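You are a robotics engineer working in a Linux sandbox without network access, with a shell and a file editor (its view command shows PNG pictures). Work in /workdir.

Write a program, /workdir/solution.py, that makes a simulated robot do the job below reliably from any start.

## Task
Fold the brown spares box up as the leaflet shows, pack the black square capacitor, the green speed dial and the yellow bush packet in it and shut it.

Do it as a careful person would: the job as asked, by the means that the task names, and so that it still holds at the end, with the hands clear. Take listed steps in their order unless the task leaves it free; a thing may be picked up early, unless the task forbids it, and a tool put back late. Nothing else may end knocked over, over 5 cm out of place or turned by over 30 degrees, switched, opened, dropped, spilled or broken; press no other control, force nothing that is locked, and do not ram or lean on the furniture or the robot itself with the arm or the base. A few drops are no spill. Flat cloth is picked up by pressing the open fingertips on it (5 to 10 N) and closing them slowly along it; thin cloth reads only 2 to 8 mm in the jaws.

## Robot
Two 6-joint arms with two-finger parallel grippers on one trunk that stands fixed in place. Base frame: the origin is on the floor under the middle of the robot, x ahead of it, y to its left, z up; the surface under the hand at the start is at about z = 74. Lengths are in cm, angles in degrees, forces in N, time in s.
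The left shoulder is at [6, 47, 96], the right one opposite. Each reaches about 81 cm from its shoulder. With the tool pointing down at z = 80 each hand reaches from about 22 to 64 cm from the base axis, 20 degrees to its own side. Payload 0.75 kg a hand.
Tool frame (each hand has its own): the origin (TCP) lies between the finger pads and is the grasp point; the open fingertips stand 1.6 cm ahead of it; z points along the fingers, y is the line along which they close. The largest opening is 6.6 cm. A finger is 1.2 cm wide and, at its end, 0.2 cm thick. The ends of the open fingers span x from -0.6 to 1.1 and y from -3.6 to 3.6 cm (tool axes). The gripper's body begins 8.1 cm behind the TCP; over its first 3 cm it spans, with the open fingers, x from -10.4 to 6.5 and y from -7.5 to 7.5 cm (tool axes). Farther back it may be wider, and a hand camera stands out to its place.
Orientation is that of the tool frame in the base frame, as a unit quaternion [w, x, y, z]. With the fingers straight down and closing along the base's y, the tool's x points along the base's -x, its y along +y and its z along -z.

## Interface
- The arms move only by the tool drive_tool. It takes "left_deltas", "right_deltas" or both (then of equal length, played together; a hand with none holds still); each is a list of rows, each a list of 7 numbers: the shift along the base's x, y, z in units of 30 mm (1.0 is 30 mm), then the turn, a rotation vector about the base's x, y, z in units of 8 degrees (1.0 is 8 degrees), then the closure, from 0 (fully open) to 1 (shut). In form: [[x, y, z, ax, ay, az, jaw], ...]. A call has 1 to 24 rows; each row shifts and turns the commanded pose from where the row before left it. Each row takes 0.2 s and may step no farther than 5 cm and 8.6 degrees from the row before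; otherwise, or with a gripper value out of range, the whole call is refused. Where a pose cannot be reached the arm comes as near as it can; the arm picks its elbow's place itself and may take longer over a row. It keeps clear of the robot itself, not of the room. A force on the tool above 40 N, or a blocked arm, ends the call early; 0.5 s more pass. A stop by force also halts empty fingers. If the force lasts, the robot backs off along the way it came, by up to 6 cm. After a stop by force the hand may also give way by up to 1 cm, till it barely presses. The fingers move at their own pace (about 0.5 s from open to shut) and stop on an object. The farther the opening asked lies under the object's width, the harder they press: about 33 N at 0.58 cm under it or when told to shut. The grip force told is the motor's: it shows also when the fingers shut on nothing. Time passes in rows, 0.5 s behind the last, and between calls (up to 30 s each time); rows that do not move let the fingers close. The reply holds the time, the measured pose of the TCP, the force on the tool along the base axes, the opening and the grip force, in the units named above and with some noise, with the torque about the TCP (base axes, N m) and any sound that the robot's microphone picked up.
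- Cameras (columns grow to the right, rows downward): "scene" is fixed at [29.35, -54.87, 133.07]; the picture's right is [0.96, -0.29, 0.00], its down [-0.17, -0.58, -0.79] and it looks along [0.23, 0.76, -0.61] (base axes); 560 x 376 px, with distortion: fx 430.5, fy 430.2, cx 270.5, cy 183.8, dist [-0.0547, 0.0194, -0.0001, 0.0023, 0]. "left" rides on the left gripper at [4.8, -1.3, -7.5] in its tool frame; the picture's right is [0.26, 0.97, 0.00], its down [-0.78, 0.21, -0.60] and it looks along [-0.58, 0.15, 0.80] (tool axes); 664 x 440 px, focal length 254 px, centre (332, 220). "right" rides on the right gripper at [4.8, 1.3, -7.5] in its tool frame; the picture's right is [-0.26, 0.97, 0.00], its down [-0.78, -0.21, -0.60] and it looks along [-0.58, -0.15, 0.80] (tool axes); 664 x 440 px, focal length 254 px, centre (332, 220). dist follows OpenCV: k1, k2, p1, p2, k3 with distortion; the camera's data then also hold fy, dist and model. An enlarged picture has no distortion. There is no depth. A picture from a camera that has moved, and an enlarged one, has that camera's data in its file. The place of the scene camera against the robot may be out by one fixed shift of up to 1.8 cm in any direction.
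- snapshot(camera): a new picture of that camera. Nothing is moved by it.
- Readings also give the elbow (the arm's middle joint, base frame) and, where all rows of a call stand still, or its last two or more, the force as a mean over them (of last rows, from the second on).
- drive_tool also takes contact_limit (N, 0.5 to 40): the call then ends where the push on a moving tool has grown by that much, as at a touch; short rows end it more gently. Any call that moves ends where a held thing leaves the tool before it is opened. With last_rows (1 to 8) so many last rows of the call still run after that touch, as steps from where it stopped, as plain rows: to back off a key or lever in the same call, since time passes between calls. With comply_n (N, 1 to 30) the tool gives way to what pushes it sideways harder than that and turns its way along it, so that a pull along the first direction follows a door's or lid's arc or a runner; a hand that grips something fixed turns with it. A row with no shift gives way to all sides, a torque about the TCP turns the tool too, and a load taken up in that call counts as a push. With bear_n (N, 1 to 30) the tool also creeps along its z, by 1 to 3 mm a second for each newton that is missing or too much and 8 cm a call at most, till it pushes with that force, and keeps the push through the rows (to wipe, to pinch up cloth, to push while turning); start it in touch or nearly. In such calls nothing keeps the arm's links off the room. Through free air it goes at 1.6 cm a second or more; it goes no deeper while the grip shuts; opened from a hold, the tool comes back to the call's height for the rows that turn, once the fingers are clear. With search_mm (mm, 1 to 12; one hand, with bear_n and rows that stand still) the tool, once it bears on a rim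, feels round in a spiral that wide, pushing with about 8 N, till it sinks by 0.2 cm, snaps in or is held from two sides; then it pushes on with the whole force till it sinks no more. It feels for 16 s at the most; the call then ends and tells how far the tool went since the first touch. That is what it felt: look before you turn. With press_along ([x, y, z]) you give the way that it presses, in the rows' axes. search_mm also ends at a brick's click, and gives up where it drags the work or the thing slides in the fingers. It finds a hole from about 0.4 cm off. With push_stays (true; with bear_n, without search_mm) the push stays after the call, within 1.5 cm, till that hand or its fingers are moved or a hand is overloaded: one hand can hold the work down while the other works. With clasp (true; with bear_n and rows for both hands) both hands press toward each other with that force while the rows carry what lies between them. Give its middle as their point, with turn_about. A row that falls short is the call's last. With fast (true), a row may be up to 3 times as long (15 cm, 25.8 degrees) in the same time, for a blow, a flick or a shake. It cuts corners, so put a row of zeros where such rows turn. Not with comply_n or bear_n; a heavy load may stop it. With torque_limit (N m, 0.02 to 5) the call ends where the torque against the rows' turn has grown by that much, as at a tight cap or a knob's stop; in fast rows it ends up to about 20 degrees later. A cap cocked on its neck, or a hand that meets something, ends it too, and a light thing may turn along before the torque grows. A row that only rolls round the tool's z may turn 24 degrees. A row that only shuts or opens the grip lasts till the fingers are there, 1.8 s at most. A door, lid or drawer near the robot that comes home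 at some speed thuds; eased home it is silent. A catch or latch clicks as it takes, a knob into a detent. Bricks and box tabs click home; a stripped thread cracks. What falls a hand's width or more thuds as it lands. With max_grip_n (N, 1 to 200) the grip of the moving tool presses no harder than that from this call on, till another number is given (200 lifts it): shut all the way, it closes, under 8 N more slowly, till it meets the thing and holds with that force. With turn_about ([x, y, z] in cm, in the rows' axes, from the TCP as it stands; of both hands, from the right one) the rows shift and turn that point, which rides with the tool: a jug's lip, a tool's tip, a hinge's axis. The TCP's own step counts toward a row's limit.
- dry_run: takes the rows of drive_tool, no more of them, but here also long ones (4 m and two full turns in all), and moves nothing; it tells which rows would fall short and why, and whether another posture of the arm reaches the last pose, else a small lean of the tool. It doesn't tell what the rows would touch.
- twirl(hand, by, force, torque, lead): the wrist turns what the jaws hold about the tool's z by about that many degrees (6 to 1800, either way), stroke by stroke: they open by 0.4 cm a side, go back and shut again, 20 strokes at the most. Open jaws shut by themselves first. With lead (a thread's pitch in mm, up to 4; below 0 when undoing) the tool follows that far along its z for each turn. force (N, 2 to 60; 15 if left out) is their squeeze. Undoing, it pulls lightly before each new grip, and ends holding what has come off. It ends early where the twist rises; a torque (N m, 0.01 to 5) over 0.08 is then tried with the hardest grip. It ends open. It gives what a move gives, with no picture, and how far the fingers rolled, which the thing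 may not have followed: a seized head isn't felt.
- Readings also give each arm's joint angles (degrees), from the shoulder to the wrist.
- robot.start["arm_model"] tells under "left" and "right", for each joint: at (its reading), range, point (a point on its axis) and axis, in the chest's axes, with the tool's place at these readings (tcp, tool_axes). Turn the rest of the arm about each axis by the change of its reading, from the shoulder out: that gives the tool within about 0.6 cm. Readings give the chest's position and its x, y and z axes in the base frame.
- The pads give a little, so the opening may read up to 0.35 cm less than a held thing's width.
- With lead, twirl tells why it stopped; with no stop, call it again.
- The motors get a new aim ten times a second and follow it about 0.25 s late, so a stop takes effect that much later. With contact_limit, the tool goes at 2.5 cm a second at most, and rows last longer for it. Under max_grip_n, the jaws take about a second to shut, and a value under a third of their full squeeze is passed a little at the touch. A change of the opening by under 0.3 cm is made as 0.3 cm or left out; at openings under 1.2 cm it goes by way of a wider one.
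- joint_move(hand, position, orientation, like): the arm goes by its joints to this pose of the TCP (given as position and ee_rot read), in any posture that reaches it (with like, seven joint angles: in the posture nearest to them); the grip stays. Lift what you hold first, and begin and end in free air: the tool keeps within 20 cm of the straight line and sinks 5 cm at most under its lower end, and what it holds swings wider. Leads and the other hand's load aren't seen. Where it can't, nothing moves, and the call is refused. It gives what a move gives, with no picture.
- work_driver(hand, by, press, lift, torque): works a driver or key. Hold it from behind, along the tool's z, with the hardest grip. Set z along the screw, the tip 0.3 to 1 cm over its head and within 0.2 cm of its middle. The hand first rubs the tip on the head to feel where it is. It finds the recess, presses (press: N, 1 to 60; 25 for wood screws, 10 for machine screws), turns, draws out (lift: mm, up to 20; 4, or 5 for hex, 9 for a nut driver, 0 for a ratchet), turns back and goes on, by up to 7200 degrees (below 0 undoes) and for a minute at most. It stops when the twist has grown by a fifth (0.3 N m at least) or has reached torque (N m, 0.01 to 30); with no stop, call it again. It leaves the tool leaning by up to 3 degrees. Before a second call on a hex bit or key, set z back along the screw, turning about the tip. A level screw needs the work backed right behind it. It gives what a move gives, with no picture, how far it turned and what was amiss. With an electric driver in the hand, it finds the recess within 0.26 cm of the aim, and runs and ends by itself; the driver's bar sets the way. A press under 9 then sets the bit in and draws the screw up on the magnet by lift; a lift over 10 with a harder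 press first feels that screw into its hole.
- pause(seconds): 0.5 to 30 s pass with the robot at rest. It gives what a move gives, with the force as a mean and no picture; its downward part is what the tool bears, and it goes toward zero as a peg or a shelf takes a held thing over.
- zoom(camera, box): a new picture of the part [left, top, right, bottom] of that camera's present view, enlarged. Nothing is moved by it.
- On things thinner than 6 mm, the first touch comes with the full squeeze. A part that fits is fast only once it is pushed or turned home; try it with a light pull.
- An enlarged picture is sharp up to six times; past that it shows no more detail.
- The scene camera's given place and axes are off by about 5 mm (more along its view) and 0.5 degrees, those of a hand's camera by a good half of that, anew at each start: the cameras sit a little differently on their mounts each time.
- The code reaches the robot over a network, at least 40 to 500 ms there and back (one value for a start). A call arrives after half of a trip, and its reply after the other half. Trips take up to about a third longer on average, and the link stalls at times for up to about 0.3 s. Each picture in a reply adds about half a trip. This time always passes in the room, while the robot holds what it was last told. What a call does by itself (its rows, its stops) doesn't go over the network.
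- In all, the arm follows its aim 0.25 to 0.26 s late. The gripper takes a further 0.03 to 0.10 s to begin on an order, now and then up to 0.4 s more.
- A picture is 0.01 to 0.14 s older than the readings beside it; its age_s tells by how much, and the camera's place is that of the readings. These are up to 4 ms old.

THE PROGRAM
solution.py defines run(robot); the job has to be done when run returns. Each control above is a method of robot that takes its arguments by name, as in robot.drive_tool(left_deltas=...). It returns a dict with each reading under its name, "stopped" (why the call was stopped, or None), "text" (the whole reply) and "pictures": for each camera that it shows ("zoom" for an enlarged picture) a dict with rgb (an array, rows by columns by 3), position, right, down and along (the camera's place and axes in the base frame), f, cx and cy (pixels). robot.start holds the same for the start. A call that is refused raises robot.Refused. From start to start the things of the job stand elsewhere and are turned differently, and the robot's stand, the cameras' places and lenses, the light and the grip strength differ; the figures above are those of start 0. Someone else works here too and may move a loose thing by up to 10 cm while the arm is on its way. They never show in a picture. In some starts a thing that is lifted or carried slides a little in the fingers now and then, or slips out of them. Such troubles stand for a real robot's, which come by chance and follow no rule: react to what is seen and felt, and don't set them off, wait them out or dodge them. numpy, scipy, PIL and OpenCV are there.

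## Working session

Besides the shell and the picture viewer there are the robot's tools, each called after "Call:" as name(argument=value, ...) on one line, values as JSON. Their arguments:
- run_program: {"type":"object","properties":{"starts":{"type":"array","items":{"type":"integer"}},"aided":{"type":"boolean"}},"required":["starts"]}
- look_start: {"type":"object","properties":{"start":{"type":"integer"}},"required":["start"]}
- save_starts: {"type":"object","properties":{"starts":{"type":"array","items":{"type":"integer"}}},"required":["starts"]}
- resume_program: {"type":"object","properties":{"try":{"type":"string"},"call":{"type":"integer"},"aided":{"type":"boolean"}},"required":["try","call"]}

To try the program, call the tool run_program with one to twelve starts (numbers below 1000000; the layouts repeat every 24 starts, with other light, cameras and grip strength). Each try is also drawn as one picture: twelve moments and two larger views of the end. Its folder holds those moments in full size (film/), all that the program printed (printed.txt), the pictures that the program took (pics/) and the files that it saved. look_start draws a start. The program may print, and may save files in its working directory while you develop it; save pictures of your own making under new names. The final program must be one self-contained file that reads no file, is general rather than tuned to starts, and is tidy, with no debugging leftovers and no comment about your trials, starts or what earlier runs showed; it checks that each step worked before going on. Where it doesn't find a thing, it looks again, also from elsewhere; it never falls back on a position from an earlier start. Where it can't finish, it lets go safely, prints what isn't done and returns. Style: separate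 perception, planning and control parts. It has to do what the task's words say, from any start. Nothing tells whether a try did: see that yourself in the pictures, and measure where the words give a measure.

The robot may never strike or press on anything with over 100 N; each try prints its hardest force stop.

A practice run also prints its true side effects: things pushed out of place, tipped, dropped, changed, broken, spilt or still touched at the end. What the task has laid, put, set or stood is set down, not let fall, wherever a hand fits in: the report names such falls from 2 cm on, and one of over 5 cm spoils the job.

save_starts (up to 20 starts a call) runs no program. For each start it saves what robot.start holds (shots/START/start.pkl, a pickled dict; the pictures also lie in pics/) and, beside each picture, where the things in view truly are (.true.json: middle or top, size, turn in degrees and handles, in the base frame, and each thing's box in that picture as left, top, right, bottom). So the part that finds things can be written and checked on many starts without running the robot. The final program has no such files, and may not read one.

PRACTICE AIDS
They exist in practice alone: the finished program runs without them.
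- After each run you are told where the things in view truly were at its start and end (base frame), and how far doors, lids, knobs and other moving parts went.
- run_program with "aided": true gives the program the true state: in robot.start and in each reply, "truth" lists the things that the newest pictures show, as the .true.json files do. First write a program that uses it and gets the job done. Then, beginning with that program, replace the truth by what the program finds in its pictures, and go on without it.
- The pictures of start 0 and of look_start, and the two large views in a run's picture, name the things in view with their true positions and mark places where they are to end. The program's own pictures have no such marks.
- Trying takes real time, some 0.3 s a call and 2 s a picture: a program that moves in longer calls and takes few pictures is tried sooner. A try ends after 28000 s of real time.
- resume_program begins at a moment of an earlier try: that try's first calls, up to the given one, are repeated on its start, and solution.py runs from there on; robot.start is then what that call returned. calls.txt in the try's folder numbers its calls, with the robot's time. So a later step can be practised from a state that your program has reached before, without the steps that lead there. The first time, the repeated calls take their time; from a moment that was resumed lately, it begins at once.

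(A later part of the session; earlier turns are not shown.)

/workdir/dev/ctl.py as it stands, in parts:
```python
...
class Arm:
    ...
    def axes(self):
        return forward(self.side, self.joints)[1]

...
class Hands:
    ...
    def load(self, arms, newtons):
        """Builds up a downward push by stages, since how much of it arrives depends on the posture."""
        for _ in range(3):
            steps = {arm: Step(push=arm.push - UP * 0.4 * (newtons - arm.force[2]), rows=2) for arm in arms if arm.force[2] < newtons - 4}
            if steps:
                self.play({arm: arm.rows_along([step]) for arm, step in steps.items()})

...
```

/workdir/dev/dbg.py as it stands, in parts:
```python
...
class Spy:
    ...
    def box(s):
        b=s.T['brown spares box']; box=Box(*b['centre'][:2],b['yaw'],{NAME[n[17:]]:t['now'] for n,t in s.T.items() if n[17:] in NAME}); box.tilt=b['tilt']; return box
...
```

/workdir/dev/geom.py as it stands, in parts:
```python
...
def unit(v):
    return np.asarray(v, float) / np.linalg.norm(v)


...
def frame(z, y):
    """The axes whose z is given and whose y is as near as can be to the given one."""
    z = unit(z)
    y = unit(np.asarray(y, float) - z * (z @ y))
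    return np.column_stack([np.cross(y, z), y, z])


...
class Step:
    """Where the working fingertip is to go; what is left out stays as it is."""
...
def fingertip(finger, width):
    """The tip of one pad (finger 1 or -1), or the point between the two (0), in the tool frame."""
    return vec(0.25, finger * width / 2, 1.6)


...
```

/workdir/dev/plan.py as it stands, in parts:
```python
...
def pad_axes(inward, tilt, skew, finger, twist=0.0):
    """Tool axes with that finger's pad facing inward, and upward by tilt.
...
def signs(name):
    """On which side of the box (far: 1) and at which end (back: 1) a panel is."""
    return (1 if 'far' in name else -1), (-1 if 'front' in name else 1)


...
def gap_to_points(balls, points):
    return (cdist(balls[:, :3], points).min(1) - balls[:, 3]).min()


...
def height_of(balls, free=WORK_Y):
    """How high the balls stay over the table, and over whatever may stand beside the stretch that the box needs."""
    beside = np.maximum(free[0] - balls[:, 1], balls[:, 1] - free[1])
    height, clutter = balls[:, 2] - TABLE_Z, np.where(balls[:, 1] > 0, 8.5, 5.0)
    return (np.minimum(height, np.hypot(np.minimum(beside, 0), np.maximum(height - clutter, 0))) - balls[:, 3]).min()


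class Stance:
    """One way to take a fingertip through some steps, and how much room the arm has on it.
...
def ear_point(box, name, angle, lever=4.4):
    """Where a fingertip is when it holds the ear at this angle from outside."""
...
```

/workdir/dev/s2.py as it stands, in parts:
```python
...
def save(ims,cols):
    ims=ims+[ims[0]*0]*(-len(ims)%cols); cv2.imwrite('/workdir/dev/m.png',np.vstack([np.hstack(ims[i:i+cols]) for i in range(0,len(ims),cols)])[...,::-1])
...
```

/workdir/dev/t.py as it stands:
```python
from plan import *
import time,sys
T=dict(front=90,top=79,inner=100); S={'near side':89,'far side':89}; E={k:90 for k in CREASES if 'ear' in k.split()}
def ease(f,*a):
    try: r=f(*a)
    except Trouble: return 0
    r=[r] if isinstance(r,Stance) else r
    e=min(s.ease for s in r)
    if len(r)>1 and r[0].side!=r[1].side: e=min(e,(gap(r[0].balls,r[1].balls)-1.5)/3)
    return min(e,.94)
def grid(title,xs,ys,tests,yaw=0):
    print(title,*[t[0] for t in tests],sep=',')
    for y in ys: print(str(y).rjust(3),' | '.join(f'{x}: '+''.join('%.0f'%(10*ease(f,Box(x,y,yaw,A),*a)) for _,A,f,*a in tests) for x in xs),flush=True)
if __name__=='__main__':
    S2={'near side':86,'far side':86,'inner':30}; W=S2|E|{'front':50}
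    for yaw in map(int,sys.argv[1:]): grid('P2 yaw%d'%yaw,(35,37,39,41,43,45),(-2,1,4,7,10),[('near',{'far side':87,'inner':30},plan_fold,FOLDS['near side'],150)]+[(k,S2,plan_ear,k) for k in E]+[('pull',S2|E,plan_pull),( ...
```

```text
truly, at the start (base frame, cm): brown spares box middle [32.2, 10.9, 74.1], turned -4.0 degrees; black square capacitor middle [59.7, 26.1, 74.9], turned -129.0 degrees; brown spares box inside top [32.2, 11.0, 74.3], turned -4.0 degrees; green speed dial middle [59.6, 6.0, 74.9], turned 142.0 degrees; yellow bush packet middle [53.8, 14.3, 74.9], turned 174.0 degrees; brown spares box right lid wing middle [43.6, 31.5, 74.1], turned to 0.0 degrees (shut 90.0, open 0.0); brown spares box lid middle [33.8, 31.9, 74.1], turned to 0.0 degrees (shut 90.0, open 0.0); brown spares box lid flap middle [34.6, 41.7, 74.1], turned to 0.0 degrees (shut 90.0, open 0.0); brown spares box right back ear middle [43.8, 20.8, 74.1], turned to 0.0 degrees (shut 90.0, open 0.0); brown spares box back wall middle [33.0, 21.7, 74.1], turned to -0.0 degrees (shut 90.0, open 0.0); brown spares box left lid wing middle [24.1, 33.0, 74.1], turned to 0.0 degrees (shut 90.0, open 0.0); long spacer middle [36.8, 56.5, 78.6], turned 90.0 degrees; brass thumb nut middle [31.8, 56.5, 75.5], turned 90.0 degrees; brown spares box left back ear middle [22.3, 22.4, 74.1], turned to 0.0 degrees (shut 90.0, open 0.0); brown spares box wall top middle [31.2, -2.9, 74.1], turned to -0.0 degrees (shut 90.0, open 0.0); brown spares box inner wall middle [31.0, -5.8, 74.1], turned to -0.0 degrees (shut 90.0, open 0.0)
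truly, at the end (base frame, cm): brown spares box middle [32.3, 2.7, 99.7], turned 16.0 degrees; black square capacitor middle [59.7, 26.1, 74.9], turned -129.0 degrees; brown spares box inside top [32.2, 2.9, 99.7], turned 16.0 degrees; green speed dial middle [59.6, 6.0, 74.9], turned 142.0 degrees; yellow bush packet middle [53.8, 14.3, 74.9], turned 174.0 degrees; brown spares box right side middle [38.5, 6.3, 104.5], turned to 88.9 degrees (shut 90.0, open 0.0); brown spares box right front ear middle [39.3, -1.8, 111.3], turned to -21.7 degrees (shut 90.0, open 0.0); brown spares box front wall middle [32.2, -5.9, 106.2], turned to -1.3 degrees (shut 90.0, open 0.0); brown spares box left side middle [23.8, 2.0, 98.7], turned to 89.8 degrees (shut 90.0, open 0.0); brown spares box wall top middle [32.2, -8.3, 108.0], turned to 0.2 degrees (shut 90.0, open 0.0); brown spares box right back ear middle [39.6, 15.0, 98.5], turned to -21.7 degrees (shut 90.0, open 0.0); brown spares box back wall middle [32.5, 11.3, 93.1], turned to -1.4 degrees (shut 90.0, open 0.0); brown spares box inner wall middle [31.7, -9.9, 110.4], turned to 24.8 degrees (shut 90.0, open 0.0); brown spares box right lid wing middle [41.5, 22.1, 89.9], turned to 0.1 degrees (shut 90.0, open 0.0); brown spares box lid middle [32.7, 19.3, 86.6], turned to -0.4 degrees (shut 90.0, open 0.0); brown spares box left lid wing middle [24.0, 17.0, 82.9], turned to 0.1 degrees (shut 90.0, open 0.0)
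truly, parts that move: brown spares box right lid wing turns from 90 (shut) to 0 (open) degrees: 0 at the start, 0 to 0.1 on the way, 0.1 at the end; brown spares box lid turns from 90 (shut) to 0 (open) degrees: 0 at the start, -0.5 to 0 on the way, -0.4 at the end; brown spares box lid flap turns from 90 (shut) to 0 (open) degrees: 0 at the start, 0 to 0 on the way, 0 at the end; brown spares box right back ear turns from 90 (shut) to 0 (open) degrees: 0 at the start, -46.3 to 0 on the way, -21.7 at the end; brown spares box back wall turns from 90 (shut) to 0 (open) degrees: -0 at the start, -1.5 to -0 on the way, -1.4 at the end; brown spares box left lid wing turns from 90 (shut) to 0 (open) degrees: 0 at the start, 0 to 0.1 on the way, 0.1 at the end; brown spares box left back ear turns from 90 (shut) to 0 (open) degrees: 0 at the start, -50.1 to 0 on the way, -25.6 at the end; brown spares box wall top turns from 90 (shut) to 0 (open) degrees: -0 at the start, -0 to 13.1 on the way, 0.2 at the end

start 93: the program ran to its end; ended at 1516 s after 962 calls; force stops 0; side effects: none; picture: runs/086_start93/film.png
truly, at the start (base frame, cm): brown spares box middle [37.9, 3.1, 74.1], turned 11.0 degrees; black square capacitor middle [51.4, 30.8, 74.9], turned 41.0 degrees; brown spares box inside top [37.9, 3.2, 74.3], turned 11.0 degrees; green speed dial middle [63.8, 12.0, 74.9], turned 0.0 degrees; yellow bush packet middle [57.7, -1.6, 74.9], turned 59.0 degrees; brown spares box right lid wing middle [43.4, 26.0, 74.1], turned to 0.0 degrees (shut 90.0, open 0.0); brown spares box lid flap middle [32.0, 33.5, 74.1], turned to 0.0 degrees (shut 90.0, open 0.0); brown spares box lid middle [33.9, 23.8, 74.1], turned to 0.0 degrees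 (shut 90.0, open 0.0); brown spares box right back ear middle [46.5, 15.7, 74.1], turned to 0.0 degrees (shut 90.0, open 0.0); brown spares box left front ear middle [29.4, -9.5, 74.1], turned to -0.0 degrees (shut 90.0, open 0.0); brown spares box left side middle [27.3, 1.0, 74.1], turned to -0.0 degrees (shut 90.0, open 0.0); brown spares box back wall middle [35.9, 13.7, 74.1], turned to -0.0 degrees (shut 90.0, open 0.0); long spacer middle [36.8, 56.5, 78.6], turned 90.0 degrees; brown spares box front wall middle [40.0, -7.6, 74.1], turned to -0.0 degrees (shut 90.0, open 0.0); brown spares box left lid wing middle [24.3, 22.3, 74.1], turned to 0.0 degrees (shut 90.0, open 0.0); brown spares box wall top middle [40.5, -10.5, 74.1], turned to -0.0 degrees (shut 90.0, open 0.0)
truly, at the end (base frame, cm): brown spares box inside top [38.9, -3.8, 74.3], turned -1.0 degrees; brown spares box wall top middle [38.7, -11.8, 79.5], turned to 79.7 degrees (shut 90.0, open 0.0); brown spares box lid middle [38.9, -3.2, 79.1], turned to 94.6 degrees (shut 90.0, open 0.0); brown spares box inner wall middle [38.7, -11.4, 77.0], turned to 99.4 degrees (shut 90.0, open 0.0); brown spares box front wall middle [38.7, -12.1, 76.8], turned to 89.6 degrees (shut 90.0, open 0.0); brown spares box lid flap middle [38.7, -10.9, 76.6], turned to 85.2 degrees (shut 90.0, open 0.0); brown spares box left lid wing middle [31.4, -3.3, 77.1], turned to 95.2 degrees (shut 90.0, open 0.0); brown spares box left side middle [30.8, -3.7, 76.8], turned to 91.4 degrees (shut 90.0, open 0.0); brown spares box back wall middle [39.1, 4.3, 76.8], turned to 87.9 degrees (shut 90.0, open 0.0); brown spares box right side middle [47.0, -4.1, 76.8], turned to 89.7 degrees (shut 90.0, open 0.0);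 small folded blue t-shirt middle [40.0, -32.0, 77.1], turned -89.0 degrees; small folded grey t-shirt middle [40.3, -31.6, 75.0], turned -91.0 degrees; leaflet middle [77.7, 14.0, 87.3], turned -90.0 degrees
truly, parts that move: brown spares box right lid wing turns from 90 (shut) to 0 (open) degrees: 0 at the start, 0 to 172 on the way, 96.2 at the end; brown spares box lid flap turns from 90 (shut) to 0 (open) degrees: 0 at the start, 0 to 133.4 on the way, 85.2 at the end; brown spares box lid turns from 90 (shut) to 0 (open) degrees: 0 at the start, -0.5 to 94.6 on the way, 94.6 at the end; brown spares box right back ear turns from 90 (shut) to 0 (open) degrees: 0 at the start, -27.9 to 154.5 on the way, 90.8 at the end; brown spares box left front ear turns from 90 (shut) to 0 (open) degrees: -0 at the start, -42.1 to 150.1 on the way, 89.6 at the end; brown spares box left side turns from 90 (shut) to 0 (open) degrees: -0 at the start, -0 to 150.2 on the way, 91.4 at the end; brown spares box back wall turns from 90 (shut) to 0 (open) degrees: -0 at the start, -1.6 to 90.5 on the way, 87.9 at the end; brown spares box front wall turns from 90 (shut) to 0 (open) degrees: -0 at the start, -0 to 90.5 on the way, 89.6 at the end

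start 94: the program ran to its end; ended at 1370 s after 888 calls; force stops 0; side effects: none; picture: runs/086_start94/film.png
truly, at the start (base frame, cm): brown spares box middle [40.7, 14.2, 74.1], turned 16.0 degrees; black square capacitor middle [61.0, 18.4, 74.9], turned 34.0 degrees; brown spares box inside top [40.6, 14.3, 74.3], turned 16.0 degrees; green speed dial middle [63.0, 9.2, 74.9], turned 169.0 degrees; yellow bush packet middle [58.4, -1.6, 74.9], turned -77.0 degrees; brown spares box left front ear middle [33.3, 0.8, 74.1], turned to -0.0 degrees (shut 90.0, open 0.0); brown spares box inner wall middle [45.3, -1.9, 74.1], turned to -0.0 degrees (shut 90.0, open 0.0); brown spares box wall top middle [44.5, 0.9, 74.1], turned to -0.0 degrees (shut 90.0, open 0.0); brown spares box front wall middle [43.7, 3.8, 74.1], turned to -0.0 degrees (shut 90.0, open 0.0); brown spares box left side middle [30.3, 11.2, 74.1], turned to -0.0 degrees (shut 90.0, open 0.0); brown spares box lid middle [34.9, 34.5, 74.1], turned to 0.0 degrees (shut 90.0, open 0.0); brown spares box back wall middle [37.7, 24.6, 74.1], turned to -0.0 degrees (shut 90.0, open 0.0); brown spares box right lid wing middle [44.1, 37.5, 74.1], turned to 0.0 degrees (shut 90.0, open 0.0); brown spares box left lid wing middle [25.4, 32.1, 74.1], turned to 0.0 degrees (shut 90.0, open 0.0); brown spares box right back ear middle [48.1, 27.5, 74.1], turned to 0.0 degrees (shut 90.0, open 0.0); brown spares box left back ear middle [27.3, 21.5, 74.1], turned to 0.0 degrees (shut 90.0, open 0.0)
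truly, at the end (base frame, cm): brown spares box inside top [38.9, -4.4, 74.3], turned -1.0 degrees; brown spares box wall top middle [38.7, -12.4, 79.5], turned to 79.6 degrees (shut 90.0, open 0.0); brown spares box lid middle [38.9, -3.9, 79.2], turned to 94.1 degrees (shut 90.0, open 0.0); brown spares box inner wall middle [38.7, -12.0, 77.0], turned to 99.5 degrees (shut 90.0, open 0.0); brown spares box front wall middle [38.7, -12.7, 76.8], turned to 89.6 degrees (shut 90.0, open 0.0); brown spares box lid flap middle [38.7, -11.6, 76.7], turned to 85.7 degrees (shut 90.0, open 0.0); brown spares box left lid wing middle [31.4, -3.9, 77.1], turned to 94.7 degrees (shut 90.0, open 0.0); brown spares box left side middle [30.8, -4.4, 76.8], turned to 91.4 degrees (shut 90.0, open 0.0); brown spares box back wall middle [39.1, 3.7, 76.8], turned to 87.8 degrees (shut 90.0, open 0.0); brown spares box right side middle [47.1, -4.8, 76.8], turned to 89.7 degrees (shut 90.0, open 0.0); small folded blue t-shirt middle [40.0, -32.0, 77.1], turned -89.0 degrees; small folded grey t-shirt middle [40.3, -31.6, 75.0], turned -91.0 degrees; leaflet middle [77.7, 14.0, 87.3], turned -90.0 degrees
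truly, parts that move: brown spares box left front ear turns from 90 (shut) to 0 (open) degrees: -0 at the start, -51.6 to 147.5 on the way, 89.6 at the end; brown spares box inner wall turns from 90 (shut) to 0 (open) degrees: -0 at the start, -0 to 130.9 on the way, 99.5 at the end; brown spares box wall top turns from 90 (shut) to 0 (open) degrees: -0 at the start, -1.8 to 79.8 on the way, 79.6 at the end; brown spares box front wall turns from 90 (shut) to 0 (open) degrees: -0 at the start, -0 to 90.5 on the way, 89.6 at the end; brown spares box left side turns from 90 (shut) to 0 (open) degrees: -0 at the start, -0 to 152.7 on the way, 91.4 at the end; brown spares box lid turns from 90 (shut) to 0 (open) degrees: 0 at the start, -0.3 to 94.1 on the way, 94.1 at the end; brown spares box back wall turns from 90 (shut) to 0 (open) degrees: -0 at the start, -0.7 to 90.5 on the way, 87.8 at the end; brown spares box right lid wing turns from 90 (shut) to 0 (open) degrees: 0 at the start, 0 to 172 on the way, 95.2 at the end

start 95: the program ran to its end; ended at 1691 s after 1053 calls; force stops 0; side effects: none; picture: runs/086_start95/film.png
truly, at the start (base frame, cm): brown spares box middle [36.1, 17.2, 74.1], turned 18.0 degrees; black square capacitor middle [57.7, 26.0, 74.9], turned 69.0 degrees; brown spares box inside top [36.1, 17.4, 74.3], turned 18.0 degrees; green speed dial middle [55.8, 2.7, 74.9], turned 21.0 degrees; yellow bush packet middle [56.8, -6.1, 74.9], turned -121.0 degrees; brown spares box left front ear middle [29.2, 3.7, 74.1], turned to -0.0 degrees (shut 90.0, open 0.0); brown spares box back wall middle [32.8, 27.5, 74.1], turned to -0.0 degrees (shut 90.0, open 0.0); brown spares box inner wall middle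 [41.4, 1.3, 74.1], turned to -0.0 degrees (shut 90.0, open 0.0); brown spares box wall top middle [40.5, 4.1, 74.1], turned to -0.0 degrees (shut 90.0, open 0.0); brown spares box front wall middle [39.5, 7.0, 74.1], turned to -0.0 degrees (shut 90.0, open 0.0); brown spares box left back ear middle [22.5, 24.1, 74.1], turned to 0.0 degrees (shut 90.0, open 0.0); brown spares box right back ear middle [43.0, 30.8, 74.1], turned to 0.0 degrees (shut 90.0, open 0.0); brown spares box left side middle [25.9, 13.9, 74.1], turned to -0.0 degrees (shut 90.0, open 0.0); brown spares box right side middle [46.4, 20.6, 74.1], turned to -0.0 degrees (shut 90.0, open 0.0); brown spares box lid middle [29.5, 37.3, 74.1], turned to 0.0 degrees (shut 90.0, open 0.0); brown spares box left lid wing middle [20.2, 34.6, 74.1], turned to 0.0 degrees (shut 90.0, open 0.0)
truly, at the end (base frame, cm): brown spares box inside top [40.8, -3.0, 74.3], turned -5.0 degrees; brown spares box wall top middle [40.1, -11.0, 79.5], turned to 80.0 degrees (shut 90.0, open 0.0); brown spares box lid middle [40.8, -2.5, 79.1], turned to 94.7 degrees (shut 90.0, open 0.0); brown spares box inner wall middle [40.1, -10.6, 77.0], turned to 99.1 degrees (shut 90.0, open 0.0); brown spares box front wall middle [40.1, -11.3, 76.8], turned to 89.6 degrees (shut 90.0, open 0.0); brown spares box lid flap middle [40.2, -10.2, 76.6], turned to 85.1 degrees (shut 90.0, open 0.0); brown spares box left lid wing middle [33.3, -2.1, 77.1], turned to 94.4 degrees (shut 90.0, open 0.0); brown spares box left side middle [32.7, -2.5, 76.8], turned to 91.4 degrees (shut 90.0, open 0.0); brown spares box back wall middle [41.5, 5.1, 76.8], turned to 87.8 degrees (shut 90.0, open 0.0); brown spares box right side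 middle [48.9, -3.9, 76.8], turned to 89.7 degrees (shut 90.0, open 0.0); small folded blue t-shirt middle [40.0, -32.0, 77.1], turned -89.0 degrees; small folded grey t-shirt middle [40.3, -31.6, 75.0], turned -91.0 degrees; leaflet middle [77.7, 14.0, 87.3], turned -90.0 degrees
truly, parts that move: brown spares box left front ear turns from 90 (shut) to 0 (open) degrees: -0 at the start, -41.2 to 146.8 on the way, 89.6 at the end; brown spares box back wall turns from 90 (shut) to 0 (open) degrees: -0 at the start, -1.5 to 90.5 on the way, 87.8 at the end; brown spares box inner wall turns from 90 (shut) to 0 (open) degrees: -0 at the start, -0 to 131.3 on the way, 99.1 at the end; brown spares box wall top turns from 90 (shut) to 0 (open) degrees: -0 at the start, -2.6 to 80.7 on the way, 80 at the end; brown spares box front wall turns from 90 (shut) to 0 (open) degrees: -0 at the start, -0 to 90.5 on the way, 89.6 at the end; brown spares box left back ear turns from 90 (shut) to 0 (open) degrees: 0 at the start, -41.2 to 150.6 on the way, 89.5 at the end; brown spares box right back ear turns from 90 (shut) to 0 (open) degrees: 0 at the start, -27.9 to 156.8 on the way, 89.5 at the end; brown spares box left side turns from 90 (shut) to 0 (open) degrees: -0 at the start, -0 to 149.9 on the way, 91.4 at the end

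start 73: the program ran to its end; ended at 1888 s after 1178 calls; force stops 0; side effects: none; picture: runs/086_start73/film.png
truly, at the start (base frame, cm): brown spares box middle [38.6, 16.5, 74.1], turned 22.0 degrees; black square capacitor middle [60.5, 15.8, 74.9], turned -176.0 degrees; brown spares box inside top [38.5, 16.6, 74.3], turned 22.0 degrees; green speed dial middle [60.6, 6.1, 74.9], turned -134.0 degrees; yellow bush packet middle [58.4, -7.4, 74.9], turned 177.0 degrees; brown spares box left front ear middle [32.5, 2.5, 74.1], turned to -0.0 degrees (shut 90.0, open 0.0); brown spares box inner wall middle [44.7, 0.9, 74.1], turned to -0.0 degrees (shut 90.0, open 0.0); brown spares box wall top middle [43.6, 3.6, 74.1], turned to -0.0 degrees (shut 90.0, open 0.0); brown spares box front wall middle [42.5, 6.4, 74.1], turned to -0.0 degrees (shut 90.0, open 0.0); brown spares box back wall middle [34.6, 26.6, 74.1], turned to -0.0 degrees (shut 90.0, open 0.0); brown spares box left back ear middle [24.6, 22.5, 74.1], turned to 0.0 degrees (shut 90.0, open 0.0); brown spares box left side middle [28.5, 12.5, 74.1], turned to -0.0 degrees (shut 90.0, open 0.0); small folded blue t-shirt middle [40.0, -32.0, 77.1], turned -89.0 degrees; brown spares box right back ear middle [44.7, 30.4, 74.1], turned to 0.0 degrees (shut 90.0, open 0.0); brown spares box lid middle [30.8, 36.1, 74.1], turned to 0.0 degrees (shut 90.0, open 0.0); brown spares box right side middle [48.6, 20.4, 74.1], turned to -0.0 degrees (shut 90.0, open 0.0)
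truly, at the end (base frame, cm): brown spares box middle [37.9, -9.7, 74.1], turned 6.0 degrees; brown spares box inside top [37.9, -9.5, 74.3], turned 6.0 degrees; brown spares box wall top middle [38.8, -17.5, 79.5], turned to 78.9 degrees (shut 90.0, open 0.0); brown spares box lid middle [37.8, -9.0, 79.2], turned to 94.0 degrees (shut 90.0, open 0.0); brown spares box left lid wing middle [30.5, -10.1, 77.2], turned to 99.6 degrees (shut 90.0, open 0.0); brown spares box left side middle [29.9, -10.6, 76.8], turned to 91.4 degrees (shut 90.0, open 0.0); brown spares box inner wall middle [38.7, -17.1, 77.0], turned to 100.2 degrees (shut 90.0, open 0.0); brown spares box lid flap middle [38.7, -16.6, 76.8], turned to 85.8 degrees (shut 90.0, open 0.0); brown spares box front wall middle [38.8, -17.8, 76.8], turned to 89.6 degrees (shut 90.0, open 0.0); brown spares box back wall middle [37.0, -1.5, 76.8], turned to 87.8 degrees (shut 90.0, open 0.0); brown spares box right side middle [46.0, -8.8, 76.8], turned to 89.7 degrees (shut 90.0, open 0.0); small folded blue t-shirt middle [40.0, -32.0, 77.1], turned -89.0 degrees; small folded grey t-shirt middle [40.3, -31.5, 75.0], turned -91.0 degrees; leaflet middle [77.2, 12.9, 87.3], turned -92.0 degrees
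truly, parts that move: brown spares box left front ear turns from 90 (shut) to 0 (open) degrees: -0 at the start, -27.9 to 150.1 on the way, 89.6 at the end; brown spares box inner wall turns from 90 (shut) to 0 (open) degrees: -0 at the start, -0 to 137 on the way, 100.2 at the end; brown spares box wall top turns from 90 (shut) to 0 (open) degrees: -0 at the start, -1.6 to 80.1 on the way, 78.9 at the end; brown spares box front wall turns from 90 (shut) to 0 (open) degrees: -0 at the start, -0 to 90.6 on the way, 89.6 at the end; brown spares box back wall turns from 90 (shut) to 0 (open) degrees: -0 at the start, -1.1 to 90.5 on the way, 87.8 at the end; brown spares box left back ear turns from 90 (shut) to 0 (open) degrees: 0 at the start, -27.9 to 149.6 on the way, 89.5 at the end; brown spares box left side turns from 90 (shut) to 0 (open) degrees: -0 at the start, -0 to 146.6 on the way, 91.4 at the end; brown spares box right back ear turns from 90 (shut) to 0 (open) degrees: 0 at the start, -28.2 to 154.1 on the way, 89.1 at the end

start 91: the program ran to its end; ended at 1614 s after 985 calls; force stops 0; side effects: none; picture: runs/086_start91/film.png
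truly, at the start (base frame, cm): brown spares box middle [42.3, 6.1, 74.1], turned -6.0 degrees; black square capacitor middle [61.2, 16.7, 74.9], turned -112.0 degrees; brown spares box inside top [42.3, 6.3, 74.3], turned -6.0 degrees; green speed dial middle [55.4, -13.1, 74.9], turned -7.0 degrees; yellow bush packet middle [62.4, 8.5, 74.9], turned 84.0 degrees; brown spares box left front ear middle [30.4, -3.5, 74.1], turned to -0.0 degrees (shut 90.0, open 0.0); brown spares box inner wall middle [40.6, -10.6, 74.1], turned to -0.0 degrees (shut 90.0, open 0.0); brown spares box wall top middle [40.9, -7.6, 74.1], turned to -0.0 degrees (shut 90.0, open 0.0); brown spares box front wall middle [41.2, -4.7, 74.1], turned to -0.0 degrees (shut 90.0, open 0.0); brown spares box left side middle [31.5, 7.2, 74.1], turned to -0.0 degrees (shut 90.0, open 0.0); brown spares box right front ear middle [51.9, -5.7, 74.1], turned to -0.0 degrees (shut 90.0, open 0.0); brown spares box left back ear middle [32.6, 17.9, 74.1], turned to 0.0 degrees (shut 90.0, open 0.0); brown spares box back wall middle [43.3, 16.9, 74.1], turned to -0.0 degrees (shut 90.0, open 0.0); brown spares box left lid wing middle [34.7, 28.4, 74.1], turned to 0.0 degrees (shut 90.0, open 0.0); brown spares box lid middle [44.4, 27.1, 74.1], turned to 0.0 degrees (shut 90.0, open 0.0); brown spares box right side middle [53.0, 5.0, 74.1], turned to -0.0 degrees (shut 90.0, open 0.0)
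truly, at the end (base frame, cm): brown spares box inside top [40.5, -3.3, 74.3], turned 1.0 degrees; brown spares box wall top middle [40.7, -11.3, 79.5], turned to 79.3 degrees (shut 90.0, open 0.0); brown spares box lid middle [40.5, -2.8, 79.1], turned to 94.7 degrees (shut 90.0, open 0.0); brown spares box inner wall middle [40.7, -11.0, 77.0], turned to 99.7 degrees (shut 90.0, open 0.0); brown spares box left lid wing middle [32.9, -3.2, 77.1], turned to 92.1 degrees (shut 90.0, open 0.0); brown spares box front wall middle [40.7, -11.7, 76.8], turned to 89.6 degrees (shut 90.0, open 0.0); brown spares box left side middle [32.4, -3.6, 76.8], turned to 91.4 degrees (shut 90.0, open 0.0); brown spares box lid flap middle [40.6, -10.5, 76.6], turned to 85.1 degrees (shut 90.0, open 0.0); brown spares box back wall middle [40.4, 4.8, 76.8], turned to 87.8 degrees (shut 90.0, open 0.0); brown spares box right side middle [48.6, -3.3, 76.8], turned to 90.6 degrees (shut 90.0, open 0.0); small folded blue t-shirt middle [45.0, -37.0, 77.1], turned -89.0 degrees; small folded grey t-shirt middle [45.3, -36.6, 75.0], turned -91.0 degrees
truly, parts that move: brown spares box left front ear turns from 90 (shut) to 0 (open) degrees: -0 at the start, -35.1 to 149.2 on the way, 89.6 at the end; brown spares box inner wall turns from 90 (shut) to 0 (open) degrees: -0 at the start, -0 to 134.8 on the way, 99.7 at the end; brown spares box wall top turns from 90 (shut) to 0 (open) degrees: -0 at the start, -1.6 to 80.2 on the way, 79.3 at the end; brown spares box front wall turns from 90 (shut) to 0 (open) degrees: -0 at the start, -0 to 90.5 on the way, 89.6 at the end; brown spares box left side turns from 90 (shut) to 0 (open) degrees: -0 at the start, -0 to 148.5 on the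 way, 91.4 at the end; brown spares box right front ear turns from 90 (shut) to 0 (open) degrees: -0 at the start, -31.8 to 143.6 on the way, 89.6 at the end; brown spares box left back ear turns from 90 (shut) to 0 (open) degrees: 0 at the start, -35.1 to 152.3 on the way, 89.5 at the end; brown spares box back wall turns from 90 (shut) to 0 (open) degrees: -0 at the start, -1 to 90.5 on the way, 87.8 at the end
```

```bash
cd /workdir/dev; ./S 086_start92 170; tail -22 ../runs/086_start92/more.txt | cut -c1-190
```

```text
## runs/086_start92
offset [-0.1  0.3] [-0.   0.3 -0.  -0.7 -0.3  2.7] [ 0.1  0.  -0.   0.5 -0.3  1.2]
L 36s c25 q0.98/254 (32.1,11.2,-4) 
> fold far side 152 10 L 136s c92 q0.98/242 (32.1,11.6,-3) fs=89 ffe=-22 fbe=-22 
> fold inner L 180s c129 q0.98/243 (32.4,11.5,-2) inner=25 
> fold near side 152 10 > drag L 218s c154 q0.98/256 (42.0,8.5,-1) 
L 308s c211 q0.17/209 (32.2,3.0,16)[  2.7  -9.8 -30.4] ns=90(-84) nfe=-26(-22) nbe=-26(-7) fs=89(-5) MISS
FAIL step 3 307.6 the box is not to be seen
  187 263.6 l[-4.5 12.3 17.7] F[ 3 -1 -3.] w6.6  
travel l tilt31 az-62 x[-0.8  0.4 -0.4] f0 e2.1
  189 266.2 l[-17.7  8.4 19.6] F[ 2 -2 1.] w6.6  
G 266s c190 q0.95/162 (42.2,8.6,-1) ns=37 
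travel l tilt16 az-52 x[-0.3 -0.9  0.2] f1 e1.4
  191 270.2 l[-15.1 -1.5  8.8] F[-1 4 -0.] w6.6  
  192 271.8 l[-14.2  5.4  3.1] F[ 0 -1 2.] w6.6  
  193 272.6 l[-14.2  5.4  2.1] F[-1 1 1.] w6.6  
  194 273.4 l[-14.1  5.3  1.8] F[-3 3 1.] w6.6  
  195 274.1 l[-13.9  5  2.1] F[-2 2 -0.] w6.6  
  196 278.5 l[-5.1 5  2.2] F[-12  7 20.] w6.6  ns=145 nfe=-21 nbe=-21
  198 291.5 l[-10.8  5.2  3.5] F[ 3 -3 -3.] w6.6  ns=90 nfe=-26 nbe=-26
  199 293.2 l[-10.7  5.2  8.9] F[ 1 0 -2.] w6.6  
  200 295.8 r[ 3.5 -3.1 6.4] F[ 0 1 -4.] w0.0  front=-5 back=-2 box=(42.4,7.8,-1) tilt=8
travel l tilt28 az-119 x[-0.9  0.3  0.1] f0 e3.2 r tilt22 az83 x[-0.9 -0.3 -0.2] f0 e1.9
  201 299.6 l[ 0.7 16.8 29.8] F[-3 -1 -2.] w6.6 r[-6.8 -6.9 30.3] F[ 1 1 -3.] w6.6  front=-1 back=-1 box=(33.5,-0.5,17) tilt=46
travel l tilt28 az-119 x[-0.9  0.3  0.1] f0 e2.1 r tilt22 az83 x[-0.9 -0.3 -0.2] f0 e2.5
  204 302.2 l[ 2.4 13.7 31.6] F[-4 1 -2.] w6.6 r[ -6.4 -13.2 32.2] F[4 4 2.] w6.6  box=(33.7,-6.8,15) tilt=47
travel l tilt28 az-119 x[-0.9  0.3  0.1] f0 e2.2 r tilt29 az76 x[-0.9 -0.3 -0.3] f0 e2.0
  207 305.1 l[ 2.3 26.3 32 ] F[ 6 -1 1.] w6.6 r[-8.6 -4.1 30 ] F[-2 -6 -2.] w6.6  box=(32.2,2.6,16) tilt=45
L 308s c211 q0.17/209 (32.2,3.0,16)[  2.7  -9.8 -30.4] ns=90(-84) nfe=-26(-22) nbe=-26(-7) fs=89(-5) MISS
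FAIL step 3 307.6 the box is not to be seen
```

```bash
cd /workdir; for d in runs/086*; do echo ${d#runs/086_start} $(grep '^>' $d/log.txt | awk '{printf "%s ", $2=="fold"? substr($3,1,1) substr($4,1,1) : ($2=="fold_ear"? "E" : ($2=="pack"? "P" substr($3,1,1): ($2=="drag"?"d":($2=="carry"?"c":($2=="nudge"?"n":$2)))))}') MISS=$(grep -c MISS $d/log.txt) $(grep -c PRINT $d/log.txt); done
```

```text
73 fs d i ns d E d E E E n pull n n roll c Pb Pg Py Py fw c nw nw c f1 E lift_lid shut press_lid shut press_lid MISS=16 0
78 fs d i ns d E d E E E n pull pull n n roll c Pb Pg Py fw c nw nw c f1 E lift_lid shut press_lid MISS=14 0
80 fs d i ns d E d d d d d d E d d d d d d E d E E E n pull n n n n d n n roll c Pb Pb Pg Py fw c nw f1 lift_lid shut press_lid MISS=5 7
82 fs d i ns d E d d d d d d E E E E n pull n n roll c Pb Pg Py fw c nw f1 E lift_lid shut press_lid MISS=36 1
86 fs d i ns d E d d d d d d E d d d d d d E d E E E n pull n n roll c Pb Pb Pb Pb Pg Py fw c nw nw f1 E c lift_lid shut press_lid MISS=74 5
88 fs d i ns d E d d d E E E n pull n roll c Pb Pg Py fw c nw f1 c f1 lift_lid shut press_lid MISS=0 0
89 fs d i ns d E d d d d d E E E n pull n n roll c Pb Pg Py fw c nw nw f1 E lift_lid shut c press_lid MISS=23 0
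91 fs d i ns d E d d d E E E n pull n n roll c Pb Pg Py fw c nw f1 lift_lid shut press_lid MISS=1 0
92 fs i ns d MISS=1 0
93 fs d i ns d E d E E E n pull n n roll c Pb Pg Py Py fw c nw f1 E lift_lid shut press_lid MISS=39 0
94 fs d i ns d E d E E E n pull n n roll c Pb Pg Py fw c nw f1 lift_lid shut press_lid MISS=1 0
95 fs d i ns d E d d E E E n pull n n roll c Pb Pg Py fw c nw nw c f1 E lift_lid shut press_lid MISS=14 1
```

```bash
cd /workdir/dev; grep -n 'travel' ../runs/086_start92/more.txt | sed -n '19,24p' | cut -c1-170; sed -n '/^L 218s/,/^  170 /p' ../runs/086_start92/more.txt | cut -c1-170 | head -12; ls ../runs/086_start92/film; ./S 086_start80 150 | sed -n '7,24p'
```

```text
125:travel l tilt28 az-119 x[-0.9  0.4  0.1] f0 e3.7 r tilt23 az83 x[-0.9 -0.3 -0.2] f0 e2.6
131:travel r tilt23 az80 x[-1.   0.2 -0. ] f0 e1.2 l tilt8 az-28 x[-0.9  0.5 -0.1] f0 e1.2
150:travel l tilt27 az-119 x[-0.9  0.4  0.1] f0 e3.2 r tilt23 az83 x[-0.9 -0.3 -0.2] f0 e2.0
153:travel l tilt16 az-52 x[-0.3 -0.9  0.2] f1 e1.4 r tilt45 az93 x[-1.  -0.1 -0. ] f0 e0.9
185:travel l tilt44 az-120 x[-0.9  0.4  0.1] f0 e5.0
187:travel l tilt31 az-62 x[-0.8  0.4 -0.4] f0 e2.1
L 218s c154 q0.98/256 (42.0,8.5,-1) 
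travel l tilt16 az-52 x[-0.3 -0.9  0.2] f1 e1.4 r tilt45 az93 x[-1.  -0.1 -0. ] f0 e0.9
  155 220.4 l[ 1.6 19.4 28 ] F[ 2 -1 -1.] w6.6 r[ 2.8 -3.8 9.4] F[-0 1 0.] w0.0  
  156 224.4 l[-15.2 -1.5  9.3] F[ 1 -0 1.] w6.6 r[ 2.9 -2.8 9 ] F[-4 -4 2.] w0.0  
G 224s c158 q0.96/114 (42.0,8.5,-1) 
  159 226.1 r[ 2.6 -3  2.1] F[-3 -3 2.] w0.0  
  160 226.9 r[ 2.6 -3  1.1] F[-5 -4 2.] w0.0  
  161 227.7 r[ 3.1 -2.8 1.1] F[-5 -3 2.] w0.0  
  162 229.3 r[ 3.3 -2.7 0.4] F[-3 -4 6.] w0.0 b3 box=(42.1,8.3,-1)
  163 230.8 r[ 3.3 -2.6 0.3] F[-3 -2 4.] w0.0 b3 
  164 231.8 r[ 3.3 -2.6 0.3] F[-0 2 13.] w0.0  
  165 232.8 r[ 3.4 -2.6 0.3] F[ 1 2 18.] w0.0  
00_0s.png
01_30s.png
02_41s.png
03_62s.png
04_86s.png
05_103s.png
06_135s.png
07_159s.png
08_190s.png
09_229s.png
10_270s.png
11_308s.png
> fold near side 152 10 > drag L 292s c177 q0.98/236 (41.6,8.7,-2) 
L 385s c226 q0.98/253 (42.1,8.9,-1) inner=22(-4) ns=88(+3) nfe=-16 nbe=-16 
> fold_ear far front ear 140 > drag L 415s c246 q0.95/255 (41.9,8.7,-2) inner=22(-4) 
> drag L 441s c265 q0.98/243 (42.0,8.9,-2) inner=22(-4) 
> drag L 469s c285 q0.98/244 (42.0,8.9,-2) inner=22(-4) 
> drag L 499s c306 q0.98/246 (41.8,8.7,-2) 
> drag L 524s c324 q0.98/246 (41.9,8.8,-2) 
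> drag L 550s c343 q0.98/247 (41.9,8.8,-2) 
PRINT 550.3 While trying to fold the far front ear: the box does not come to lie where the arms get at it
L 554s c348 q0.98/247 (41.9,8.8,-2) ffe=-12(-5) 
> fold_ear far front ear 140 > drag L 584s c369 q0.98/240 (41.8,8.7,-3) ffe=-12(-5) 
> drag L 611s c388 q0.98/248 (41.9,8.8,-2) ffe=-12(-5) 
> drag L 634s c405 q0.98/246 (42.0,9.0,-2) ffe=-12(-5) 
> drag L 662s c424 q0.98/250 (41.8,8.9,-3) ffe=-12(-5) 
> drag L 688s c443 q0.98/243 (41.9,9.0,-3) ffe=-12(-4) 
> drag L 714s c461 q0.98/247 (41.9,9.0,-3) ffe=-12(-4) 
PRINT 713.7 While trying to fold the far front ear: the box does not come to lie where the arms get at it
L 718s c466 q0.98/256 (41.9,9.0,-3) ffe=-12 
```

```bash
cd /workdir/dev; cat > t11.py <<'EOF'
from t import *
from dbg import desc
def why(box,name='far front ear'):
    s, e = signs(name); side = 'left' if e > 0 else 'right'
    rims, inward = box.rims([name]), -s * box.axes @ X
    path = [ear_point(box, name, min(box.angles[name] - 40, 20), 5.5), ear_point(box, name, 90), ear_point(box, name, 130)]
    o=[]
    for skew, finger in product((20, 28, 12,4), (1, -1)):
        st=Stance(side, finger, [Step(p, pad_axes(inward, 10, skew * s * e, finger), width) for p, width in zip(path, (OPEN, 3.5, 3.5))], rims)
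        if st.ease>-9: o.append(f'{skew}/{finger}: e{st.ease:.1f} h{height_of(st.balls):.1f} rim{gap_to_points(st.balls,rims):.1f} st{max(np.linalg.norm(p-st.axes@fingertip(finger,w)-st.axes[:,2]*HAND-SHOULDER[side]) for p,w in zip(path+[st.ready.point],(OPEN,3.5,3.5,OPEN))):.1f}')
    print(box.origin[:2],box.angles[name],ease(plan_ear,box,name),*o,sep=' | ')
for a in (0,-8,-17,-26):
  for p in ((41.9,8.8,-2),(41,7.5,-4),(39,9,-3)): why(Box(*p,{'near side':88,'far side':88,'inner':22,'far front ear':a}))
EOF
python t11.py | cut -c1-200; python - <<'EOF'
from PIL import Image
ims=[Image.open(f'/workdir/runs/086_start92/film/{n}') for n in ('10_270s.png','11_308s.png')]
w,h=ims[0].size; m=Image.new('RGB',(2*w,h)); [m.paste(im,(i*w,0)) for i,im in enumerate(ims)]; m.thumbnail((1200,600)); m.save('m.png')
EOF
```

```text
[41.9  8.8] | 0 | 0.69150243124519 | 20/1: e0.0 h5.0 rim1.5 st60.3 | 28/1: e0.7 h3.1 rim1.4 st58.3 | 28/-1: e0.7 h5.2 rim1.4 st58.6
[41.   7.5] | 0 | 0.7704706613549172 | 20/1: e0.7 h4.9 rim1.5 st58.0 | 20/-1: e0.8 h5.7 rim1.5 st58.3 | 28/1: e0.7 h2.9 rim1.4 st55.9 | 28/-1: e0.7 h4.2 rim1.4 st56.3 | 12/1: e0.1 h5.9 rim1.6 st60.1 |
[39.  9.] | 0 | 0.770470661354922 | 20/1: e0.7 h5.1 rim1.5 st57.7 | 20/-1: e0.8 h5.8 rim1.5 st58.1 | 28/1: e0.7 h3.1 rim1.4 st55.6 | 28/-1: e0.7 h5.3 rim1.4 st56.0 | 12/1: e0.2 h5.9 rim1.6 st59.9 | 12
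[41.9  8.8] | -8 | 0.48218847865095993 | 28/1: e0.5 h3.2 rim1.4 st59.1 | 28/-1: e0.4 h5.5 rim1.4 st59.4
[41.   7.5] | -8 | 0.6970315079179824 | 20/1: e0.6 h4.9 rim1.5 st58.8 | 20/-1: e0.5 h5.8 rim1.5 st59.2 | 28/1: e0.7 h2.9 rim1.4 st56.8 | 28/-1: e0.7 h4.6 rim1.4 st57.1
[39.  9.] | -8 | 0.6970315079179806 | 20/1: e0.7 h5.2 rim1.5 st58.6 | 20/-1: e0.6 h5.8 rim1.5 st58.9 | 28/1: e0.7 h3.2 rim1.4 st56.5 | 28/-1: e0.7 h5.5 rim1.4 st56.8
[41.9  8.8] | -17 | 0 | 28/1: e0.1 h3.4 rim1.4 st60.0 | 28/-1: e-0.0 h5.5 rim1.4 st60.3
[41.   7.5] | -17 | 0.6970315079179824 | 20/1: e0.2 h5.0 rim1.5 st59.7 | 20/-1: e0.1 h5.8 rim1.5 st60.1 | 28/1: e0.7 h2.9 rim1.4 st57.6 | 28/-1: e0.7 h5.1 rim1.4 st58.0
[39.  9.] | -17 | 0.6970315079179806 | 20/1: e0.3 h5.4 rim1.5 st59.5 | 20/-1: e0.2 h5.8 rim1.5 st59.8 | 28/1: e0.7 h3.4 rim1.4 st57.3 | 28/-1: e0.7 h5.5 rim1.4 st57.7
[41.9  8.8] | -26 | 0
[41.   7.5] | -26 | 0.6915024312451975 | 20/1: e-0.1 h5.0 rim1.5 st60.5 | 28/1: e0.7 h2.9 rim1.4 st58.4 | 28/-1: e0.6 h5.5 rim1.4 st58.8
[39.  9.] | -26 | 0.6970315079179806 | 20/1: e0.0 h5.7 rim1.5 st60.3 | 28/1: e0.7 h3.6 rim1.4 st58.2 | 28/-1: e0.7 h5.5 rim1.4 st58.5
```

View /workdir/dev/m.png

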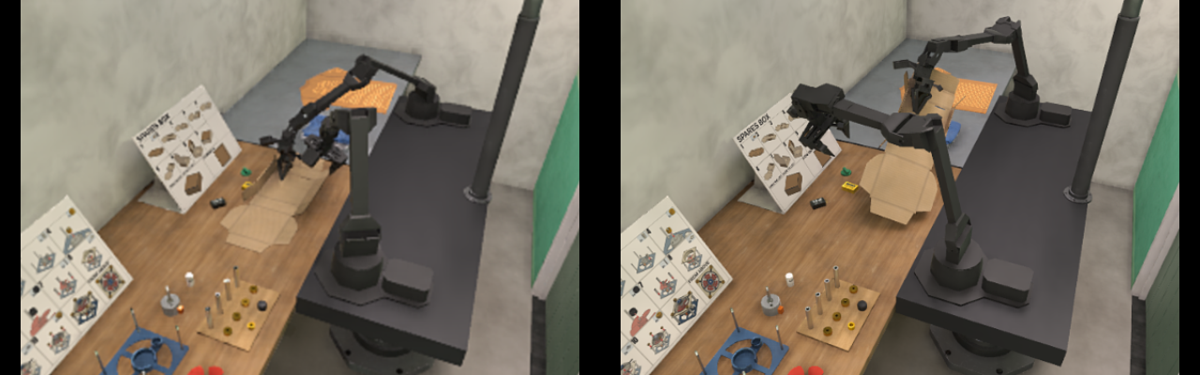

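```bash
cd /workdir/dev; sed -n '/^  165 232/,/^  186 /p' ../runs/086_start92/more.txt | grep -v '^travel' | cut -c1-130 | awk 'NR<=5 || /=/' | head -16; ls ../runs/086_start92/pics | tail -4; python - <<'EOF'
from PIL import Image
import glob
f=sorted(glob.glob('/workdir/runs/086_start92/pics/*right.png'))
a=Image.open('/workdir/runs/086_start92/film/11_308s.png'); print(a.size)
w,h=a.size; a=a.crop((int(w*.42),0,int(w*.68),int(h*.42))).resize((500,int(500*h*.42/(w*.26))),Image.LANCZOS)
b=Image.open(f[-1]); m=Image.new('RGB',(500+b.size[0],max(a.size[1],b.size[1]))); m.paste(a,(0,0)); m.paste(b,(500,0)); m.save('m.png')
EOF
```

```text
  165 232.8 r[ 3.4 -2.6 0.3] F[ 1 2 18.] w0.0  
  166 233.9 r[ 3.4 -2.6 0.3] F[ 2 3 20.] w0.0  
  167 235.7 r[ 3.4 -2.6 0.3] F[ 2 -3 24.] w0.0 b23 
G 236s c168 q0.93/72 (42.0,8.6,-1) 
  169 237.3 l[-14.6 -1.9  1.7] F[ 1 -1 2.] w6.6  
  179 250.2 l[-13.3 -1.8  0.5] F[-14  3 -4.] w6.6 b12 ns=6
  180 251.5 l[-13.3 -1.8  0.8] F[-14  1 -5.] w6.6 b12 ns=9 box=(42.2,8.3,-1)
  181 252.9 l[-13.1 -1.9  1.3] F[-14  2 -5.] w6.6 b12 ns=15
  182 254.3 l[-12.6 -1.9  2.4] F[-16  4 -0.] w6.6 b12 ns=28
  183 255.7 l[-11.7 -2  3.6] F[-17  7  6.] w6.6 b12 ns=44 box=(42.3,8.3,-1)
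  184 257.0 l[-8.9 -1.9 5.3] F[-6 -2 5.] w6.6 b12 ns=78
  185 258.6 l[-12.3 -1.5  6.2] F[ 3 -4 -1.] w6.6  ns=37
243_right.json
243_right.png
244_scene.json
244_scene.png
(640, 400)
```

View /workdir/dev/m.png

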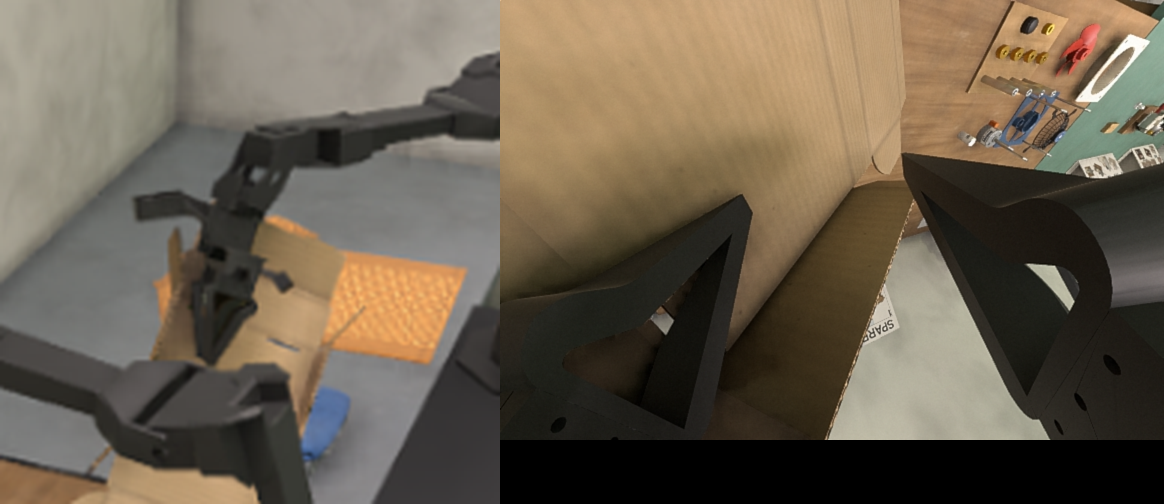

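```bash
cd /workdir/dev; python - <<'EOF'
from dbg import *
d=pickle.load(open(sorted(glob.glob('../runs/086_start92/views/*.pkl'))[-1],'rb'))
f=sorted(glob.glob('../runs/086_start92/pics/*right.json'))[-1]
import json; j=json.load(open(f)); cam=vec(*j['position']); C=frame(vec(*j['along']),vec(*j['down']))
Ct=frame(vec(-0.58,-0.15,0.80),vec(-0.78,-0.21,-0.60)); R=C@Ct.T; p=cam-R@CAMERA['right']
c=vec(32.2,2.9,99.7); y=unit(vec(32.5,11.3,93.1)-vec(32.2,-5.9,106.2)); x=vec(38.5,6.3,104.5)-vec(23.8,2.0,98.7); x=unit(x-y*(x@y)); B=np.c_[x,y,np.cross(x,y)]
loc=lambda v:B.T@(p+R@vec(*v)-c)
print('axes',(B.T@R).round(2).T)
for n,v in dict(tip1=(0.25,3.3,1.6),tip2=(0.25,-3.3,1.6),rail1=(0,7.5,-8.1),rail2=(0,-7.5,-8.1),lump=(-10.4,0,-10),cam=(4.8,1.3,-7.5),fb1=(0,8,-4),fb2=(0,-8,-4)).items(): print(n,loc(v))
EOF
for r in 085 086; do for w in 'near side' 'near wing'; do echo $r $w; for d in ../runs/$r*; do awk -v w="> fold $w" 'index($0,w){f=1} f&&/^travel l .*f-?1 e.* r tilt/{print $8,$9,$NF; exit}' $d/more.txt | sed 's/^.*r //' ; done >/dev/null;  for d in ../runs/$r*; do awk -v w="> fold $w" 'index($0,w){f=1} f&&/^travel l .* f-?1 e.* r tilt/{print; exit}' $d/more.txt | sed 's/^.* r tilt//; s/x\[//; s/\] f0//' | awk '{printf "%s/%s/%s/%s  ",$1,$2,$3,$NF}'; done; echo; done; done
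```

```text
axes [[-1.  -0.1 -0. ]
 [-0.1  0.4  0.9]
 [-0.1  0.9 -0.4]]
tip1 [ 3. -0.  6.]
tip2 [ 3.4 -2.8  0. ]
rail1 [ 3.9 -7.  13.9]
rail2 [  4.7 -13.3   0.3]
lump [ 14.8 -10.8   8.1]
cam [-0.6 -9.5  8. ]
fb1 [ 3.5 -3.1 12.6]
fb2 [ 4.4 -9.8 -1.9]
085 near side
37/az88/-1./e1.2  37/az88/-1./e1.2  37/az88/-1./e1.2  37/az88/-1./e1.1  30/az88/-0.6/e0.9  30/az88/-1./e0.9  37/az88/-1./e1.2  30/az88/-0.6/e1.0  37/az88/-1./e1.1  30/az88/-0.6/e0.9  37/az88/-1./e1.2  37/az88/-1./e1.1  
085 near wing
37/az79/-1./e0.6  45/az79/-1./e0.4  45/az79/-1./e0.4  37/az79/-1./e0.7  45/az79/-1./e0.5  37/az78/-1./e0.6  37/az78/-1./e0.6  37/az78/-1./e0.7  45/az78/-1./e0.4  37/az78/-1./e0.7  37/az78/-1./e0.7  
086 near side
37/az91/-1./e0.9  37/az91/-1./e1.0  37/az71/-0.4/e1.1  37/az91/-1./e1.0  30/az72/-0.4/e1.2  37/az72/-0.4/e1.2  37/az71/-0.4/e1.1  37/az71/-0.4/e1.1  45/az93/-1./e0.9  37/az91/-1./e1.1  37/az71/-0.4/e1.1  37/az92/-1./e1.0  
086 near wing
45/az79/-1./e0.5  45/az79/-1./e0.5  45/az79/-1./e0.4  45/az78/-1./e0.4  45/az78/-1./e0.5  45/az79/-1./e0.5  45/az78/-1./e0.5  45/az79/-1./e0.5  37/az79/-1./e0.4  37/az79/-1./e0.6  45/az79/-1./e0.5  
```

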